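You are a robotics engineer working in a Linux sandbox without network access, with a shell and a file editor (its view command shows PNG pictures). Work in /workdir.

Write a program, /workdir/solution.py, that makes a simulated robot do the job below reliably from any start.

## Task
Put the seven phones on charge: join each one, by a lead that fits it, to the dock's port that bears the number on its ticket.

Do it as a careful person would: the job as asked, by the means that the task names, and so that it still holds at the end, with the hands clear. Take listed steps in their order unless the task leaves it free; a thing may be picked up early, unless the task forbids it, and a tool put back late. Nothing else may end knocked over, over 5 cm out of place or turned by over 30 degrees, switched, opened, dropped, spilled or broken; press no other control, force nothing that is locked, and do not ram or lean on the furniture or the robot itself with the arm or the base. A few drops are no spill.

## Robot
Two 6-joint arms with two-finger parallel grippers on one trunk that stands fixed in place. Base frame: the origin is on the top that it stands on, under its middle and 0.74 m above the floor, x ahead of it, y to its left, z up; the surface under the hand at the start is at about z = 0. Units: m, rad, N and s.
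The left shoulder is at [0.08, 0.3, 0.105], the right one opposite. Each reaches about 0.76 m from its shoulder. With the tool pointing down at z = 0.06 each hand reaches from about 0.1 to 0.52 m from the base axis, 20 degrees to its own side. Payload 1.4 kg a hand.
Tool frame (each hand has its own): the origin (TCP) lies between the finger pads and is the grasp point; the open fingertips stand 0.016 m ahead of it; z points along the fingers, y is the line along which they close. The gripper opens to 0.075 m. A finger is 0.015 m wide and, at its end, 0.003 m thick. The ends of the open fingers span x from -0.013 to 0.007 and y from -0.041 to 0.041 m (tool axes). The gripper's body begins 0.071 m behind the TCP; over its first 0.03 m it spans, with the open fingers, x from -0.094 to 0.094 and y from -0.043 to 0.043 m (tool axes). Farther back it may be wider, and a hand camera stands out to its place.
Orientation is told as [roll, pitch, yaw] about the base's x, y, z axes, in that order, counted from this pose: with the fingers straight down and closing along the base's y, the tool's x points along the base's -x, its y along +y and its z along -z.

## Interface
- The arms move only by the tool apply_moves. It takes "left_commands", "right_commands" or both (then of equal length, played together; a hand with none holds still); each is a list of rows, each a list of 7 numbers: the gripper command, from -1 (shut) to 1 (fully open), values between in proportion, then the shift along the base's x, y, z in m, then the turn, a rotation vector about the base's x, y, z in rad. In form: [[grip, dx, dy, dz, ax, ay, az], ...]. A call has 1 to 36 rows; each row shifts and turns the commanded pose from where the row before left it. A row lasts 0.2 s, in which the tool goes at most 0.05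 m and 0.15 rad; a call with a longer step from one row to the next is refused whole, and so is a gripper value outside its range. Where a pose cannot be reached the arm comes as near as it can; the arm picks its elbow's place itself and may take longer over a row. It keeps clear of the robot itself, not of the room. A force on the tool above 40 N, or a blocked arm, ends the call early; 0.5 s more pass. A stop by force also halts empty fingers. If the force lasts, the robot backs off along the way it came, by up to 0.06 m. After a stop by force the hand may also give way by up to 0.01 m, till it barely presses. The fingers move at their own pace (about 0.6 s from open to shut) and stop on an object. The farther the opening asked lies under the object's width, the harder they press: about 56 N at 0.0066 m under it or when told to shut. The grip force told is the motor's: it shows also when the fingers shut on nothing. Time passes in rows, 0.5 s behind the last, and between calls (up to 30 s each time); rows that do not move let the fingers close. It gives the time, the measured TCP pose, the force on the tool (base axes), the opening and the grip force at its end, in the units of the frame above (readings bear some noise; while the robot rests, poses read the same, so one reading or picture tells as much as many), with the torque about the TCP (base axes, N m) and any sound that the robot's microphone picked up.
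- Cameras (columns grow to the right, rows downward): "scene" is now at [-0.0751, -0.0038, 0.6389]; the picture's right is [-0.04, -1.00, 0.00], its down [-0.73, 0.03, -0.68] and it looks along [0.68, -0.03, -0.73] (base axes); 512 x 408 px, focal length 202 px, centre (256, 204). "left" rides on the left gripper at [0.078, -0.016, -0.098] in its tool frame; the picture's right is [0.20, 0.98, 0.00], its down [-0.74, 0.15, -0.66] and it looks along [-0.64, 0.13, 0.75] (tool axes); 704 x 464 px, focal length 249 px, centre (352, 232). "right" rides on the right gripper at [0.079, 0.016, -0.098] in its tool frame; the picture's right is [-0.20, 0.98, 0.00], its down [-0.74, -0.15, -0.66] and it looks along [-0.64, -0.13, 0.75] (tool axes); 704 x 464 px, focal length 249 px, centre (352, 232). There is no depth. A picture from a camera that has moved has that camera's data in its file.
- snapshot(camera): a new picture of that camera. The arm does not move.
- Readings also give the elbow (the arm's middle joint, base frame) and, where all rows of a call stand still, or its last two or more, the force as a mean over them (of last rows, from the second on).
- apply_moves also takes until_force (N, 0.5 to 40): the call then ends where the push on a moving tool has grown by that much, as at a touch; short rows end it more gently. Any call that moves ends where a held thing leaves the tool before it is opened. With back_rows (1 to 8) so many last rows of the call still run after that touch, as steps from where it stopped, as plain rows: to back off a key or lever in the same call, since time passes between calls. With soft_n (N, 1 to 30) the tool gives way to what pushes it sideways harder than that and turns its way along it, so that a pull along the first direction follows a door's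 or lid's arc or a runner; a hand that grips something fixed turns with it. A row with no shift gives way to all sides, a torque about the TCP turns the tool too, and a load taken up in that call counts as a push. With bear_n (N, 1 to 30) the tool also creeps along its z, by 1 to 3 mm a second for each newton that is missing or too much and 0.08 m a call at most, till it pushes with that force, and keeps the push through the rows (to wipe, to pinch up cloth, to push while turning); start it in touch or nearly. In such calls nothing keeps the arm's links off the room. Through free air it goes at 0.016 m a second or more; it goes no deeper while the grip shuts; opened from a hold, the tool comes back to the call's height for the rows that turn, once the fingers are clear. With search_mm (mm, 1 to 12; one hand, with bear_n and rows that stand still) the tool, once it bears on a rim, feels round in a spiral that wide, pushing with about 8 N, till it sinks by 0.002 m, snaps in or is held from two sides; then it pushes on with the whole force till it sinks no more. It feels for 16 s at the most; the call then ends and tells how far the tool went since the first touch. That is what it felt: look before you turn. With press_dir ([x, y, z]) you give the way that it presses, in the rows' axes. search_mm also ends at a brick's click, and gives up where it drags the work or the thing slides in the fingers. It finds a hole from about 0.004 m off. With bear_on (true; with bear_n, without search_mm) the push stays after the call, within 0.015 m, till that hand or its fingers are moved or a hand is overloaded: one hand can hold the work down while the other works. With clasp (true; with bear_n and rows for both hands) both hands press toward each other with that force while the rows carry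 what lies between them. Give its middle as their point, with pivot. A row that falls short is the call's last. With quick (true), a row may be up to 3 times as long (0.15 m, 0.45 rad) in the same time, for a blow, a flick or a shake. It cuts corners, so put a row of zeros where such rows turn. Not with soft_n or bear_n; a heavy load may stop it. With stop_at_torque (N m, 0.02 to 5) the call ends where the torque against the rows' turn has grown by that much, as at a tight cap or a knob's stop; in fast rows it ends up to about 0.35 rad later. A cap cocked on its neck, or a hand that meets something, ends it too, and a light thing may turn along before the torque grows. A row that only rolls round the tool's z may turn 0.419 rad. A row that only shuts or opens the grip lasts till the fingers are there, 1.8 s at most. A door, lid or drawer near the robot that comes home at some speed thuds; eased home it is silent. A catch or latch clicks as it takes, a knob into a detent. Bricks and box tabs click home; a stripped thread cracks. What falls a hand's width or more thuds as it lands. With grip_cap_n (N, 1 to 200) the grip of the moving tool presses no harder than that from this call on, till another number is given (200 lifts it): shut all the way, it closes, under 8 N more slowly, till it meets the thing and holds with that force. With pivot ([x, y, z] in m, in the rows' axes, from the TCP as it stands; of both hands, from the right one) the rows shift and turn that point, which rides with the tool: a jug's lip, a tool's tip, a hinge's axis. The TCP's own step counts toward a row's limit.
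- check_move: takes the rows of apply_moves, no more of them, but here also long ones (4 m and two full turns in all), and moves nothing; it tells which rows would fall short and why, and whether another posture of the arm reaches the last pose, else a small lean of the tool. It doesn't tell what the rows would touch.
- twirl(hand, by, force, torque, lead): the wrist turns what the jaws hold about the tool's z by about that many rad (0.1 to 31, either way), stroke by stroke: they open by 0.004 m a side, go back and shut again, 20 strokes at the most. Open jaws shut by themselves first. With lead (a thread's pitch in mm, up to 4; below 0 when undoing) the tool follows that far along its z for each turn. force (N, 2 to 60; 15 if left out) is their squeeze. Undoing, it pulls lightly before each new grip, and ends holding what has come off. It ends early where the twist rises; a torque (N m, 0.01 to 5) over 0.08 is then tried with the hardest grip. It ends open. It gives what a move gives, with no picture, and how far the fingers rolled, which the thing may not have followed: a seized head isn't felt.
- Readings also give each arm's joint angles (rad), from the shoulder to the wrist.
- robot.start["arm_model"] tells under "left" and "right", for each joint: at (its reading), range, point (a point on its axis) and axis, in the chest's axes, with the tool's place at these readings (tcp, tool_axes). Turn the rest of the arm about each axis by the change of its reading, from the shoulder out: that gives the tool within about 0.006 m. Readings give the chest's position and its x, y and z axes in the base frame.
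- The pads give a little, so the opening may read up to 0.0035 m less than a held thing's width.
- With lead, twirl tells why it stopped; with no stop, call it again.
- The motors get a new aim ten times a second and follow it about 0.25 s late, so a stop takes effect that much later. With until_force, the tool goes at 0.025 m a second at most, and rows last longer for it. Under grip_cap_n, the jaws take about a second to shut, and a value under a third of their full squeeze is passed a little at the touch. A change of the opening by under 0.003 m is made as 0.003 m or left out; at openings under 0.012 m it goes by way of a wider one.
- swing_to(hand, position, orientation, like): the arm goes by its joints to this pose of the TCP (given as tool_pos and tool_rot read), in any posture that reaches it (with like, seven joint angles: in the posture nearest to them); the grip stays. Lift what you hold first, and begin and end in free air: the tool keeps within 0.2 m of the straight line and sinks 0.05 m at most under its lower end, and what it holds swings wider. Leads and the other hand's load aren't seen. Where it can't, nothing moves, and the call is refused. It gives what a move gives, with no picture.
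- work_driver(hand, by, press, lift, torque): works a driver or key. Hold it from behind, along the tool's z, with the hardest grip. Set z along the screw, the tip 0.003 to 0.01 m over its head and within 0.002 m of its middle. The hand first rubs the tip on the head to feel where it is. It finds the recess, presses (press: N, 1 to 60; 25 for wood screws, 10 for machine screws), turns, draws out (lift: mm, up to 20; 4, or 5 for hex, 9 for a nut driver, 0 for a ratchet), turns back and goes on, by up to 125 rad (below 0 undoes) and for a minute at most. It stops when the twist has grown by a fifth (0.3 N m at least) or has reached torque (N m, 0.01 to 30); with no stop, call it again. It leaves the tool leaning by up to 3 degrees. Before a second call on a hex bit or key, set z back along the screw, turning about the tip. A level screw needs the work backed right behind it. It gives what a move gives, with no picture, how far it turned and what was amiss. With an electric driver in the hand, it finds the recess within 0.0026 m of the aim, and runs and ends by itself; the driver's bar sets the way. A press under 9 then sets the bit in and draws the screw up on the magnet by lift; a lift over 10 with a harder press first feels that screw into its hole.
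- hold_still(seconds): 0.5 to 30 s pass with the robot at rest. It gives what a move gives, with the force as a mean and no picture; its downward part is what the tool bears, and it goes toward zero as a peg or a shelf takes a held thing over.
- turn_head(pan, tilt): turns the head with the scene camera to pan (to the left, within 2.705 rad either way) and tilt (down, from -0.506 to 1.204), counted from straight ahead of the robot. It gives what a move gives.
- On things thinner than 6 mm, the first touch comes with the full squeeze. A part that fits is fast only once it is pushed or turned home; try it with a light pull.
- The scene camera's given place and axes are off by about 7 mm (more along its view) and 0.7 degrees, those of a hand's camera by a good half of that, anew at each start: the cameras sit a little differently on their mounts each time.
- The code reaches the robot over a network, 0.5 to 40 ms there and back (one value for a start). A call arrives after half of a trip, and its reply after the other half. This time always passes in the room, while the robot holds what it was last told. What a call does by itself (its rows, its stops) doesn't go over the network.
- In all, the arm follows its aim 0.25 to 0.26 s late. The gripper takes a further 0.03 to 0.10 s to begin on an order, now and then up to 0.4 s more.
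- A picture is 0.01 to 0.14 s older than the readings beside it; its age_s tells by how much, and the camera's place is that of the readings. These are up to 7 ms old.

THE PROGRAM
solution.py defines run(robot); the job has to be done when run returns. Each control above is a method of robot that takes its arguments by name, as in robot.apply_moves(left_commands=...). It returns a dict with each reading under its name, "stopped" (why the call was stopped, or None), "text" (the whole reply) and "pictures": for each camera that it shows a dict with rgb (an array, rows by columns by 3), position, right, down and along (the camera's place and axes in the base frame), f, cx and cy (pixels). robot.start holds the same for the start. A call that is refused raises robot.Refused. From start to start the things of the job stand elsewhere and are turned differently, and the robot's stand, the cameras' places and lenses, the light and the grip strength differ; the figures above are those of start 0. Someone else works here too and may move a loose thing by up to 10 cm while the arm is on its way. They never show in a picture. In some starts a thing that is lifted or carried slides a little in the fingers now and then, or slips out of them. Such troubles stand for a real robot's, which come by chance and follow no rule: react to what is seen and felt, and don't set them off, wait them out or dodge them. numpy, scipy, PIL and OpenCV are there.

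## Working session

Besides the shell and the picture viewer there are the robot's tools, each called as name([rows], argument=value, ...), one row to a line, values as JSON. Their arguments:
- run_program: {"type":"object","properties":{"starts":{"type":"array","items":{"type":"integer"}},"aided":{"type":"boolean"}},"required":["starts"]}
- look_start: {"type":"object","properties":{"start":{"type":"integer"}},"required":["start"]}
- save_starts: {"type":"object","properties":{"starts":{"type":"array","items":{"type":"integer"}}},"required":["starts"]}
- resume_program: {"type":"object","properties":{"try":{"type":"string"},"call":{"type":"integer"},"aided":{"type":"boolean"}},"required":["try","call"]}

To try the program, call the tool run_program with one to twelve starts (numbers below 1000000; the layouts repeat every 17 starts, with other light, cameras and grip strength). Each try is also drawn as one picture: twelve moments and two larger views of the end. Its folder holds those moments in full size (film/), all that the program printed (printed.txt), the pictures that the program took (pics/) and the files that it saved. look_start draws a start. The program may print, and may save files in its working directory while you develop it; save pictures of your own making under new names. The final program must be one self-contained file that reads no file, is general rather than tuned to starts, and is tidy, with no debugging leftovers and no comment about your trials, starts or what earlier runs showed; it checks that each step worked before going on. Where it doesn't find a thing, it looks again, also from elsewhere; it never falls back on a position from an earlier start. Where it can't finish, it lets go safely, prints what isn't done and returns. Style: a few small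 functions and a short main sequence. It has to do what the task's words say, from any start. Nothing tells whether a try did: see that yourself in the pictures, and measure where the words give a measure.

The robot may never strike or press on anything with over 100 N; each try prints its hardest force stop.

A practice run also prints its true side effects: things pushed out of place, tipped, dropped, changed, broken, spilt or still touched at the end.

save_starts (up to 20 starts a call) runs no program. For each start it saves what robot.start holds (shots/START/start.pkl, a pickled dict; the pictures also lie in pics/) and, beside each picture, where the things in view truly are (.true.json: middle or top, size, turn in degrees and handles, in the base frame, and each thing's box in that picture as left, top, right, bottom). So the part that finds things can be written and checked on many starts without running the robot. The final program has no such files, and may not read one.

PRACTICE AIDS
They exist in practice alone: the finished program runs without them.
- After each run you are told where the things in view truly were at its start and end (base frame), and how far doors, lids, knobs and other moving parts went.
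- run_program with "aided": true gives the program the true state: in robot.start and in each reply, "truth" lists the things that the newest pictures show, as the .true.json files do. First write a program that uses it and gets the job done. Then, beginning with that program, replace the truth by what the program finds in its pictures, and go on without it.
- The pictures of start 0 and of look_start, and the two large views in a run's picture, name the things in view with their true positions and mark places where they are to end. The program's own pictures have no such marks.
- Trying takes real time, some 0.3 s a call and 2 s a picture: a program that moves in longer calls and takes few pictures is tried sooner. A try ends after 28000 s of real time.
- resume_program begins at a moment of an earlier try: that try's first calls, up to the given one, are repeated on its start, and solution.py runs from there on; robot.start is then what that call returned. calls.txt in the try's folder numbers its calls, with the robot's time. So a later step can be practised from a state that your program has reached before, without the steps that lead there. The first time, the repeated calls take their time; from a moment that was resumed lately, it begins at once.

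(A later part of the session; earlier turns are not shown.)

run_program(starts=[34,43,44,28,47,48,39,41,18,19,38,23], aided=true)

```text
start 34: the program ran to its end; ended at 1278 s after 1072 calls; force stops 1, the hardest at 40 N; side effects: none; picture: runs/025_start34/film.png
truly, at the start (base frame, m): white dock lead middle [0.201, 0.233, 0.002]; white wide plug middle [0.306, 0.244, 0.004], turned -95.0 degrees; red dock lead middle [0.295, 0.15, 0.002]; red wide plug middle [0.392, 0.191, 0.004], turned -75.0 degrees; red slim plug middle [0.402, 0.152, 0.004], turned -78.0 degrees; grey dock lead middle [0.301, 0.078, 0.002]; grey wide plug middle [0.402, 0.095, 0.004], turned -88.0 degrees; grey round plug middle [0.409, 0.058, 0.005], turned -96.0 degrees; blue dock lead middle [0.285, -0.004, 0.003]; blue slim plug middle [0.39, -0.023, 0.004], turned -90.0 degrees; black dock lead middle [0.235, -0.04, 0.002]; black wide plug middle [0.336, -0.009, 0.004], turned -84.0 degrees; black slim plug middle [0.341, -0.049, 0.004], turned -84.0 degrees; yellow dock lead middle [0.279, -0.236, 0.003]; yellow wide plug middle [0.359, -0.172, 0.004], turned -71.0 degrees; yellow round plug middle [0.389, -0.213, 0.005], turned -66.0 degrees
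truly, at the end (base frame, m): white dock lead middle [0.346, 0.234, 0.024]; white wide plug middle [0.45, 0.298, 0.022], turned -90.0 degrees; red dock lead middle [0.347, 0.221, 0.025]; red wide plug middle [0.45, 0.21, 0.022], turned -90.0 degrees; red slim plug middle [0.437, 0.254, 0.064], turned -90.0 degrees; grey dock lead middle [0.36, 0.015, 0.026]; grey wide plug middle [0.45, -0.054, 0.022], turned -90.0 degrees; grey round plug middle [0.439, 0.078, 0.066], turned -90.0 degrees; blue dock lead middle [0.348, 0.057, 0.022]; blue wide plug middle [0.45, 0.122, 0.022], turned -90.0 degrees; blue slim plug middle [0.437, -0.01, 0.064], turned -90.0 degrees; black dock lead middle [0.357, -0.164, 0.026]; black wide plug middle [0.45, -0.23, 0.022], turned -90.0 degrees; black slim plug middle [0.437, -0.098, 0.064], turned -90.0 degrees; yellow dock lead middle [0.362, -0.199, 0.017]; yellow wide plug middle [0.45, -0.142, 0.022], turned -90.0 degrees

start 43: the program ran to its end; ended at 1767 s after 1334 calls; force stops 0; side effects: none; picture: runs/025_start43/film.png
truly, at the start (base frame, m): white dock lead middle [0.246, 0.172, 0.002]; white wide plug middle [0.349, 0.201, 0.004], turned -86.0 degrees; white slim plug middle [0.352, 0.161, 0.004], turned -86.0 degrees; red dock lead middle [0.254, 0.093, 0.002]; red wide plug middle [0.359, 0.078, 0.004], turned -109.0 degrees; grey dock lead middle [0.32, 0.095, 0.003]; grey wide plug middle [0.426, 0.092, 0.004], turned -104.0 degrees; grey round plug middle [0.419, 0.052, 0.005], turned -101.0 degrees; blue dock lead middle [0.255, -0.084, 0.002]; blue wide plug middle [0.36, -0.096, 0.004], turned -108.0 degrees; blue slim plug middle [0.349, -0.134, 0.004], turned -108.0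 degrees; black dock lead middle [0.324, -0.244, 0.003]; black wide plug middle [0.411, -0.189, 0.004], turned -72.0 degrees; black slim plug middle [0.431, -0.225, 0.004], turned -73.0 degrees; yellow dock lead middle [0.233, -0.206, 0.002]; yellow wide plug middle [0.34, -0.192, 0.004], turned -93.0 degrees
truly, at the end (base frame, m): white dock lead middle [0.346, 0.134, 0.024]; white wide plug middle [0.45, 0.198, 0.022], turned -90.0 degrees; white slim plug middle [0.437, 0.066, 0.064], turned -90.0 degrees; red dock lead middle [0.347, 0.121, 0.026]; red wide plug middle [0.45, 0.11, 0.022], turned -90.0 degrees; red slim plug middle [0.437, 0.154, 0.064], turned -90.0 degrees; grey dock lead middle [0.359, -0.021, 0.023]; grey wide plug middle [0.424, -0.11, 0.004], turned -120.0 degrees; grey round plug middle [0.438, -0.022, 0.066], turned -91.0 degrees; blue dock lead middle [0.35, -0.041, 0.018]; blue wide plug middle [0.449, 0.022, 0.022], turned -90.0 degrees; blue slim plug middle [0.437, -0.11, 0.065], turned -89.0 degrees; black dock lead middle [0.355, -0.264, 0.027]; black wide plug middle [0.449, -0.33, 0.022], turned -90.0 degrees; black slim plug middle [0.437, -0.198, 0.064], turned -90.0 degrees; yellow dock lead middle [0.344, -0.265, 0.024]

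start 44: the program ran to its end; ended at 1185 s after 976 calls; force stops 0; side effects: none; picture: runs/025_start44/film.png
truly, at the start (base frame, m): white dock lead middle [0.243, 0.174, 0.002]; white wide plug middle [0.315, 0.252, 0.004], turned -54.0 degrees; white slim plug middle [0.339, 0.22, 0.004], turned -54.0 degrees; red dock lead middle [0.273, 0.106, 0.002]; red wide plug middle [0.354, 0.174, 0.004], turned -61.0 degrees; red slim plug middle [0.374, 0.14, 0.004], turned -61.0 degrees; grey dock lead middle [0.325, 0.018, 0.003]; grey wide plug middle [0.422, 0.061, 0.004], turned -78.0 degrees; grey round plug middle [0.432, 0.022, 0.005], turned -76.0 degrees; blue dock lead middle [0.259, -0.045, 0.002]; blue wide plug middle [0.33, 0.036, 0.007], turned -55.0 degrees; blue slim plug middle [0.365, -0.017, 0.004], turned -64.0 degrees; black dock lead middle [0.327, -0.109, 0.002]; black wide plug middle [0.423, -0.064, 0.004], turned -76.0 degrees; black slim plug middle [0.433, -0.103, 0.004], turned -76.0 degrees; yellow dock lead middle [0.264, -0.168, 0.002]
truly, at the end (base frame, m): white dock lead middle [0.346, 0.234, 0.025]; white wide plug middle [0.45, 0.298, 0.022], turned -90.0 degrees; white slim plug middle [0.437, 0.166, 0.064], turned -90.0 degrees; red dock lead middle [0.346, 0.224, 0.025]; red wide plug middle [0.449, 0.21, 0.022], turned -90.0 degrees; red slim plug middle [0.437, 0.254, 0.065], turned -90.0 degrees; grey dock lead middle [0.365, 0.022, 0.027]; grey wide plug middle [0.45, -0.054, 0.022], turned -90.0 degrees; grey round plug middle [0.439, 0.078, 0.067], turned -90.0 degrees; blue dock lead middle [0.35, 0.059, 0.019]; blue wide plug middle [0.45, 0.122, 0.022], turned -90.0 degrees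; blue slim plug middle [0.437, -0.01, 0.064], turned -90.0 degrees; black dock lead middle [0.355, -0.167, 0.033]; black wide plug middle [0.45, -0.23, 0.022], turned -90.0 degrees; black slim plug middle [0.437, -0.098, 0.064], turned -90.0 degrees; yellow dock lead middle [0.344, -0.162, 0.022]

start 28: the program ran to its end; ended at 1765 s after 1296 calls; force stops 0; side effects: none; picture: runs/025_start28/film.png
truly, at the start (base frame, m): white dock lead middle [0.278, 0.266, 0.002]; white wide plug middle [0.383, 0.289, 0.004], turned -87.0 degrees; white slim plug middle [0.382, 0.248, 0.004], turned -92.0 degrees; red dock lead middle [0.32, 0.207, 0.002]; red wide plug middle [0.428, 0.209, 0.004], turned -99.0 degrees; red slim plug middle [0.417, 0.171, 0.004], turned -99.0 degrees; grey dock lead middle [0.281, 0.116, 0.002]; grey wide plug middle [0.387, 0.11, 0.004], turned -105.0 degrees; grey round plug middle [0.379, 0.07, 0.005], turned -105.0 degrees; blue dock lead middle [0.252, -0.018, 0.003]; blue wide plug middle [0.358, -0.003, 0.004], turned -92.0 degrees; blue slim plug middle [0.355, -0.041, 0.004], turned -94.0 degrees; black dock lead middle [0.325, -0.045, 0.002]; black wide plug middle [0.43, -0.062, 0.004], turned -113.0 degrees; black slim plug middle [0.416, -0.1, 0.004], turned -111.0 degrees; yellow dock lead middle [0.253, -0.15, 0.002]
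truly, at the end (base frame, m): white dock lead middle [0.346, 0.234, 0.024]; white wide plug middle [0.45, 0.298, 0.022], turned -90.0 degrees; red dock lead middle [0.347, 0.222, 0.026]; red wide plug middle [0.45, 0.21, 0.022], turned -90.0 degrees; red slim plug middle [0.437, 0.254, 0.065], turned -91.0 degrees; grey dock lead middle [0.361, 0.009, 0.043]; grey wide plug middle [0.449, -0.054, 0.022], turned -90.0 degrees; grey round plug middle [0.439, 0.078, 0.067], turned -90.0 degrees; blue dock lead middle [0.358, 0.028, 0.02]; blue wide plug middle [0.45, 0.122, 0.022], turned -90.0 degrees; blue slim plug middle [0.437, -0.01, 0.064], turned -90.0 degrees; black dock lead middle [0.377, -0.122, 0.035]; black wide plug middle [0.45, -0.23, 0.022], turned 90.0 degrees; black slim plug middle [0.437, -0.098, 0.064], turned -90.0 degrees; yellow dock lead middle [0.346, -0.16, 0.019]; yellow wide plug middle [0.45, -0.142, 0.022], turned -90.0 degrees

start 47: the program ran to its end; ended at 1790 s after 1224 calls; force stops 0; side effects: none; picture: runs/025_start47/film.png
truly, at the start (base frame, m): white dock lead middle [0.257, 0.336, 0.003]; white wide plug middle [0.354, 0.379, 0.004], turned -81.0 degrees; white slim plug middle [0.363, 0.339, 0.004], turned -78.0 degrees; red dock lead middle [0.241, 0.313, 0.004]; red wide plug middle [0.346, 0.294, 0.004], turned -112.0 degrees; red slim plug middle [0.33, 0.256, 0.004], turned -108.0 degrees; grey dock lead middle [0.325, 0.189, 0.002]; grey wide plug middle [0.415, 0.244, 0.004], turned -69.0 degrees; grey round plug middle [0.431, 0.208, 0.005], turned -69.0 degrees; blue dock lead middle [0.263, 0.044, 0.003]; blue wide plug middle [0.358, 0.095, 0.004], turned -73.0 degrees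; blue slim plug middle [0.365, 0.059, 0.004], turned -72.0 degrees; black dock lead middle [0.267, 0.016, 0.005]; black wide plug middle [0.372, 0.008, 0.004], turned -105.0 degrees; black slim plug middle [0.363, -0.03, 0.004], turned -101.0 degrees; yellow dock lead middle [0.295, -0.123, 0.002]
truly, at the end (base frame, m): white dock lead middle [0.347, 0.333, 0.024]; white wide plug middle [0.45, 0.398, 0.022], turned -90.0 degrees; red dock lead middle [0.346, 0.332, 0.025]; red wide plug middle [0.449, 0.31, 0.022], turned -90.0 degrees; red slim plug middle [0.437, 0.354, 0.065], turned -90.0 degrees; grey dock lead middle [0.357, 0.109, 0.027]; grey wide plug middle [0.45, 0.046, 0.022], turned -90.0 degrees; grey round plug middle [0.438, 0.178, 0.066], turned -89.0 degrees; blue dock lead middle [0.365, 0.125, 0.028]; blue wide plug middle [0.449, 0.222, 0.022], turned -90.0 degrees; black dock lead middle [0.335, 0.049, 0.032]; black wide plug middle [0.345, -0.003, 0.009], turned 74.0 degrees; black slim plug middle [0.436, 0.003, 0.063], turned -98.0 degrees; yellow dock lead middle [0.343, -0.067, 0.021]; yellow wide plug middle [0.45, -0.042, 0.022], turned -90.0 degrees; yellow round plug middle [0.438, -0.086, 0.066], turned -88.0 degrees

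start 48: the program ran to its end; ended at 1844 s after 1208 calls; force stops 0; side effects: none; picture: runs/025_start48/film.png
truly, at the start (base frame, m): white dock lead middle [0.263, 0.324, 0.002]; white wide plug middle [0.368, 0.308, 0.004], turned -110.0 degrees; white slim plug middle [0.355, 0.27, 0.004], turned -110.0 degrees; red dock lead middle [0.208, 0.172, 0.003]; red wide plug middle [0.309, 0.214, 0.004], turned -78.0 degrees; red slim plug middle [0.311, 0.168, 0.004], turned -80.0 degrees; grey dock lead middle [0.32, 0.169, 0.002]; grey wide plug middle [0.426, 0.17, 0.004], turned -100.0 degrees; grey round plug middle [0.421, 0.13, 0.005], turned -99.0 degrees; blue dock lead middle [0.259, -0.018, 0.002]; blue wide plug middle [0.345, 0.043, 0.004], turned -65.0 degrees; blue slim plug middle [0.363, 0.007, 0.004], turned -66.0 degrees; black dock lead middle [0.3, -0.101, 0.002]; black wide plug middle [0.39, -0.045, 0.004], turned -69.0 degrees; black slim plug middle [0.405, -0.082, 0.004], turned -69.0 degrees; yellow dock lead middle [0.318, -0.192, 0.003]
truly, at the end (base frame, m): white dock lead middle [0.348, 0.285, 0.025]; white wide plug middle [0.449, 0.348, 0.022], turned -88.0 degrees; white slim plug middle [0.437, 0.216, 0.064], turned -90.0 degrees; red dock lead middle [0.347, 0.278, 0.025]; red wide plug middle [0.449, 0.26, 0.022], turned -90.0 degrees; red slim plug middle [0.437, 0.304, 0.064], turned -90.0 degrees; grey dock lead middle [0.276, 0.07, 0.005]; grey wide plug middle [0.356, 0.084, 0.005], turned -89.0 degrees; grey round plug middle [0.395, 0.075, 0.006], turned -92.0 degrees; blue dock lead middle [0.322, 0.049, 0.017]; blue wide plug middle [0.357, 0.164, 0.004], turned -30.0 degrees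; blue slim plug middle [0.437, 0.04, 0.064], turned -89.0 degrees; black dock lead middle [0.357, -0.114, 0.027]; black wide plug middle [0.45, -0.18, 0.022], turned -90.0 degrees; black slim plug middle [0.437, -0.048, 0.064], turned -90.0 degrees; yellow dock lead middle [0.355, -0.141, 0.017]

start 39: the program ran to its end; ended at 1167 s after 962 calls; force stops 0; side effects: none; picture: runs/025_start39/film.png
truly, at the start (base frame, m): white dock lead middle [0.237, 0.263, 0.002]; white wide plug middle [0.341, 0.241, 0.004], turned -113.0 degrees; red dock lead middle [0.303, 0.123, 0.002]; red wide plug middle [0.404, 0.154, 0.004], turned -84.0 degrees; red slim plug middle [0.409, 0.115, 0.004], turned -84.0 degrees; grey dock lead middle [0.263, 0.008, 0.002]; grey wide plug middle [0.361, 0.049, 0.004], turned -78.0 degrees; blue dock lead middle [0.33, -0.077, 0.002]; blue wide plug middle [0.423, -0.026, 0.004], turned -72.0 degrees; blue slim plug middle [0.435, -0.064, 0.004], turned -73.0 degrees; black dock lead middle [0.272, -0.201, 0.002]; black wide plug middle [0.362, -0.145, 0.004], turned -69.0 degrees; black slim plug middle [0.377, -0.182, 0.004], turned -69.0 degrees; yellow dock lead middle [0.302, -0.295, 0.003]; yellow wide plug middle [0.392, -0.241, 0.004], turned -67.0 degrees; yellow round plug middle [0.41, -0.277, 0.005], turned -72.0 degrees
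truly, at the end (base frame, m): white dock lead middle [0.346, 0.184, 0.024]; white wide plug middle [0.45, 0.248, 0.022], turned -90.0 degrees; red dock lead middle [0.347, 0.17, 0.026]; red wide plug middle [0.45, 0.16, 0.022], turned -90.0 degrees; red slim plug middle [0.437, 0.204, 0.065], turned -90.0 degrees; grey dock lead middle [0.36, -0.035, 0.026]; grey wide plug middle [0.45, -0.104, 0.022], turned -90.0 degrees; grey round plug middle [0.439, 0.028, 0.066], turned -90.0 degrees; blue dock lead middle [0.348, 0.007, 0.022]; blue wide plug middle [0.45, 0.072, 0.022], turned -90.0 degrees; blue slim plug middle [0.437, -0.06, 0.064], turned -90.0 degrees; black dock lead middle [0.355, -0.217, 0.032]; black wide plug middle [0.45, -0.28, 0.022], turned -90.0 degrees; black slim plug middle [0.437, -0.148, 0.064], turned -90.0 degrees; yellow dock lead middle [0.344, -0.211, 0.022]; yellow wide plug middle [0.45, -0.192, 0.022], turned -90.0 degrees

start 41: the program ran to its end; ended at 1344 s after 1110 calls; force stops 0; side effects: none; picture: runs/025_start41/film.png
truly, at the start (base frame, m): white dock lead middle [0.26, 0.204, 0.002]; white wide plug middle [0.359, 0.244, 0.004], turned -79.0 degrees; white slim plug middle [0.367, 0.204, 0.004], turned -79.0 degrees; red dock lead middle [0.273, 0.106, 0.002]; red wide plug middle [0.371, 0.148, 0.004], turned -75.0 degrees; red slim plug middle [0.378, 0.108, 0.004], turned -78.0 degrees; grey dock lead middle [0.252, 0.033, 0.002]; grey wide plug middle [0.354, 0.034, 0.004], turned -98.0 degrees; blue dock lead middle [0.292, -0.1, 0.002]; blue wide plug middle [0.385, -0.049, 0.004], turned -72.0 degrees; blue slim plug middle [0.398, -0.087, 0.004], turned -73.0 degrees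; black dock lead middle [0.318, -0.192, 0.002]; black wide plug middle [0.404, -0.131, 0.004], turned -66.0 degrees; black slim plug middle [0.421, -0.167, 0.004], turned -66.0 degrees; yellow dock lead middle [0.26, -0.283, 0.003]; yellow wide plug middle [0.359, -0.243, 0.004], turned -78.0 degrees
truly, at the end (base frame, m): white dock lead middle [0.346, 0.184, 0.025]; white wide plug middle [0.45, 0.248, 0.022], turned -90.0 degrees; white slim plug middle [0.437, 0.116, 0.064], turned -90.0 degrees; red dock lead middle [0.346, 0.178, 0.025]; red wide plug middle [0.45, 0.16, 0.022], turned -90.0 degrees; red slim plug middle [0.437, 0.204, 0.064], turned -90.0 degrees; grey dock lead middle [0.371, -0.028, 0.035]; grey wide plug middle [0.449, -0.104, 0.022], turned -91.0 degrees; grey round plug middle [0.439, 0.028, 0.067], turned -116.0 degrees; blue dock lead middle [0.35, 0.012, 0.019]; blue wide plug middle [0.45, 0.072, 0.022], turned -90.0 degrees; blue slim plug middle [0.437, -0.06, 0.065], turned -90.0 degrees; black dock lead middle [0.358, -0.213, 0.026]; black wide plug middle [0.45, -0.28, 0.022], turned -90.0 degrees; black slim plug middle [0.437, -0.148, 0.064], turned -90.0 degrees; yellow dock lead middle [0.355, -0.237, 0.017]

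start 18: the program ran to its end; ended at 1706 s after 1260 calls; force stops 0; side effects: none; picture: runs/025_start18/film.png
truly, at the start (base frame, m): white dock lead middle [0.325, 0.306, 0.002]; white wide plug middle [0.426, 0.275, 0.004], turned -119.0 degrees; white slim plug middle [0.408, 0.239, 0.004], turned -119.0 degrees; red dock lead middle [0.308, 0.2, 0.002]; red wide plug middle [0.413, 0.195, 0.004], turned -104.0 degrees; red slim plug middle [0.404, 0.156, 0.004], turned -104.0 degrees; grey dock lead middle [0.24, -0.051, 0.002]; grey wide plug middle [0.321, 0.018, 0.004], turned -61.0 degrees; blue dock lead middle [0.333, -0.101, 0.003]; blue wide plug middle [0.409, -0.028, 0.004], turned -62.0 degrees; blue slim plug middle [0.429, -0.063, 0.004], turned -62.0 degrees; black dock lead middle [0.238, -0.138, 0.002]; black wide plug middle [0.342, -0.116, 0.004], turned -89.0 degrees; black slim plug middle [0.343, -0.156, 0.004], turned -89.0 degrees; yellow dock lead middle [0.318, -0.208, 0.002]; yellow wide plug middle [0.424, -0.214, 0.004], turned -104.0 degrees
truly, at the end (base frame, m): white dock lead middle [0.362, 0.193, 0.031]; white wide plug middle [0.449, 0.248, 0.022], turned 90.0 degrees; red dock lead middle [0.35, 0.185, 0.02]; red wide plug middle [0.45, 0.16, 0.022], turned -90.0 degrees; red slim plug middle [0.437, 0.204, 0.064], turned -90.0 degrees; grey dock lead middle [0.359, -0.042, 0.026]; grey wide plug middle [0.45, -0.104, 0.022], turned -90.0 degrees; grey round plug middle [0.439, 0.028, 0.066], turned -90.0 degrees; blue dock lead middle [0.349, 0.007, 0.02]; blue wide plug middle [0.45, 0.072, 0.022], turned -90.0 degrees; blue slim plug middle [0.437, -0.06, 0.064], turned -90.0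 degrees; black dock lead middle [0.355, -0.217, 0.031]; black wide plug middle [0.45, -0.28, 0.022], turned -90.0 degrees; black slim plug middle [0.437, -0.148, 0.064], turned -90.0 degrees; yellow dock lead middle [0.344, -0.212, 0.021]; yellow wide plug middle [0.45, -0.192, 0.022], turned -90.0 degrees

start 19: the program ran to its end; ended at 1320 s after 1028 calls; force stops 0; side effects: none; picture: runs/025_start19/film.png
truly, at the start (base frame, m): white dock lead middle [0.251, 0.224, 0.003]; white wide plug middle [0.334, 0.286, 0.004], turned -64.0 degrees; white slim plug middle [0.355, 0.252, 0.004], turned -68.0 degrees; red dock lead middle [0.244, 0.172, 0.003]; red wide plug middle [0.349, 0.177, 0.004], turned -96.0 degrees; red slim plug middle [0.346, 0.138, 0.004], turned -99.0 degrees; grey dock lead middle [0.318, 0.073, 0.002]; grey wide plug middle [0.421, 0.096, 0.004], turned -89.0 degrees; grey round plug middle [0.424, 0.056, 0.005], turned -89.0 degrees; blue dock lead middle [0.265, -0.01, 0.002]; blue wide plug middle [0.364, 0.027, 0.004], turned -80.0 degrees; black dock lead middle [0.328, 0.023, 0.007]; black wide plug middle [0.423, -0.017, 0.004], turned -123.0 degrees; black slim plug middle [0.402, -0.051, 0.004], turned -123.0 degrees; yellow dock lead middle [0.28, -0.131, 0.002]; yellow wide plug middle [0.377, -0.173, 0.004], turned -124.0 degrees
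truly, at the end (base frame, m): white dock lead middle [0.348, 0.241, 0.025]; white wide plug middle [0.45, 0.298, 0.022], turned -90.0 degrees; red dock lead middle [0.347, 0.22, 0.029]; red wide plug middle [0.449, 0.21, 0.022], turned -90.0 degrees; red slim plug middle [0.437, 0.254, 0.064], turned -90.0 degrees; grey dock lead middle [0.361, 0.015, 0.026]; grey wide plug middle [0.45, -0.054, 0.022], turned -90.0 degrees; grey round plug middle [0.439, 0.078, 0.066], turned -90.0 degrees; blue dock lead middle [0.348, 0.058, 0.021]; blue wide plug middle [0.45, 0.122, 0.022], turned -90.0 degrees; blue slim plug middle [0.437, -0.01, 0.064], turned -90.0 degrees; black dock lead middle [0.361, -0.171, 0.032]; black wide plug middle [0.45, -0.23, 0.022], turned -90.0 degrees; black slim plug middle [0.437, -0.098, 0.065], turned -90.0 degrees; yellow dock lead middle [0.343, -0.161, 0.022]; yellow wide plug middle [0.45, -0.142, 0.022], turned -90.0 degrees

start 38: the program ran to its end; ended at 1137 s after 945 calls; force stops 0; side effects: none; picture: runs/025_start38/film.png
truly, at the start (base frame, m): white dock lead middle [0.202, 0.233, 0.002]; white wide plug middle [0.305, 0.257, 0.004], turned -88.0 degrees; white slim plug middle [0.307, 0.218, 0.004], turned -88.0 degrees; red dock lead middle [0.315, 0.184, 0.002]; red wide plug middle [0.418, 0.209, 0.004], turned -87.0 degrees; red slim plug middle [0.421, 0.169, 0.004], turned -87.0 degrees; grey dock lead middle [0.293, 0.089, 0.002]; grey wide plug middle [0.399, 0.087, 0.004], turned -102.0 degrees; grey round plug middle [0.393, 0.048, 0.005], turned -102.0 degrees; blue dock lead middle [0.273, -0.058, 0.004]; blue wide plug middle [0.346, 0.02, 0.004], turned -56.0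 degrees; blue slim plug middle [0.378, -0.029, 0.004], turned -65.0 degrees; black dock lead middle [0.309, -0.062, 0.002]; black wide plug middle [0.413, -0.086, 0.004], turned -114.0 degrees; black slim plug middle [0.397, -0.122, 0.004], turned -111.0 degrees; yellow dock lead middle [0.236, -0.228, 0.002]
truly, at the end (base frame, m): white dock lead middle [0.347, 0.234, 0.024]; white wide plug middle [0.45, 0.298, 0.022], turned -90.0 degrees; red dock lead middle [0.347, 0.22, 0.025]; red wide plug middle [0.45, 0.21, 0.022], turned -90.0 degrees; red slim plug middle [0.437, 0.254, 0.064], turned -90.0 degrees; grey dock lead middle [0.364, 0.018, 0.028]; grey wide plug middle [0.45, -0.054, 0.022], turned -90.0 degrees; grey round plug middle [0.439, 0.078, 0.066], turned -90.0 degrees; blue dock lead middle [0.348, 0.059, 0.02]; blue wide plug middle [0.45, 0.122, 0.022], turned -90.0 degrees; blue slim plug middle [0.437, -0.01, 0.064], turned -90.0 degrees; black dock lead middle [0.355, -0.167, 0.032]; black wide plug middle [0.45, -0.23, 0.022], turned -90.0 degrees; black slim plug middle [0.437, -0.098, 0.064], turned -90.0 degrees; yellow dock lead middle [0.344, -0.16, 0.022]; yellow wide plug middle [0.45, -0.142, 0.022], turned -90.0 degrees

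start 23: the program ran to its end; ended at 1159 s after 922 calls; force stops 0; side effects: none; picture: runs/025_start23/film.png
truly, at the start (base frame, m): white dock lead middle [0.22, 0.177, 0.002]; white wide plug middle [0.322, 0.206, 0.004], turned -86.0 degrees; white slim plug middle [0.326, 0.166, 0.004], turned -86.0 degrees; red dock lead middle [0.309, 0.178, 0.005]; red wide plug middle [0.413, 0.187, 0.004], turned -96.0 degrees; red slim plug middle [0.409, 0.147, 0.004], turned -96.0 degrees; grey dock lead middle [0.315, 0.044, 0.003]; grey wide plug middle [0.42, 0.063, 0.004], turned -92.0 degrees; blue dock lead middle [0.261, 0.025, 0.003]; blue wide plug middle [0.355, -0.014, 0.005], turned -127.0 degrees; blue slim plug middle [0.35, -0.034, 0.004], turned -114.0 degrees; black dock lead middle [0.248, -0.086, 0.002]; black wide plug middle [0.353, -0.077, 0.004], turned -96.0 degrees; black slim plug middle [0.35, -0.117, 0.004], turned -96.0 degrees; yellow dock lead middle [0.311, -0.217, 0.002]; yellow wide plug middle [0.411, -0.181, 0.004], turned -81.0 degrees
truly, at the end (base frame, m): white dock lead middle [0.348, 0.233, 0.021]; white wide plug middle [0.45, 0.298, 0.022], turned -90.0 degrees; white slim plug middle [0.437, 0.166, 0.064], turned -90.0 degrees; red dock lead middle [0.357, 0.26, 0.025]; red wide plug middle [0.449, 0.21, 0.022], turned -90.0 degrees; red slim plug middle [0.437, 0.254, 0.065], turned -90.0 degrees; grey dock lead middle [0.364, 0.018, 0.027]; grey wide plug middle [0.45, -0.054, 0.022], turned -90.0 degrees; grey round plug middle [0.439, 0.078, 0.066], turned -90.0 degrees; blue dock lead middle [0.349, 0.059, 0.019]; blue wide plug middle [0.45, 0.122, 0.022], turned -90.0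 degrees; blue slim plug middle [0.437, -0.01, 0.064], turned -90.0 degrees; black dock lead middle [0.355, -0.167, 0.032]; black wide plug middle [0.45, -0.23, 0.022], turned -90.0 degrees; black slim plug middle [0.437, -0.098, 0.064], turned -90.0 degrees; yellow dock lead middle [0.344, -0.16, 0.022]
```

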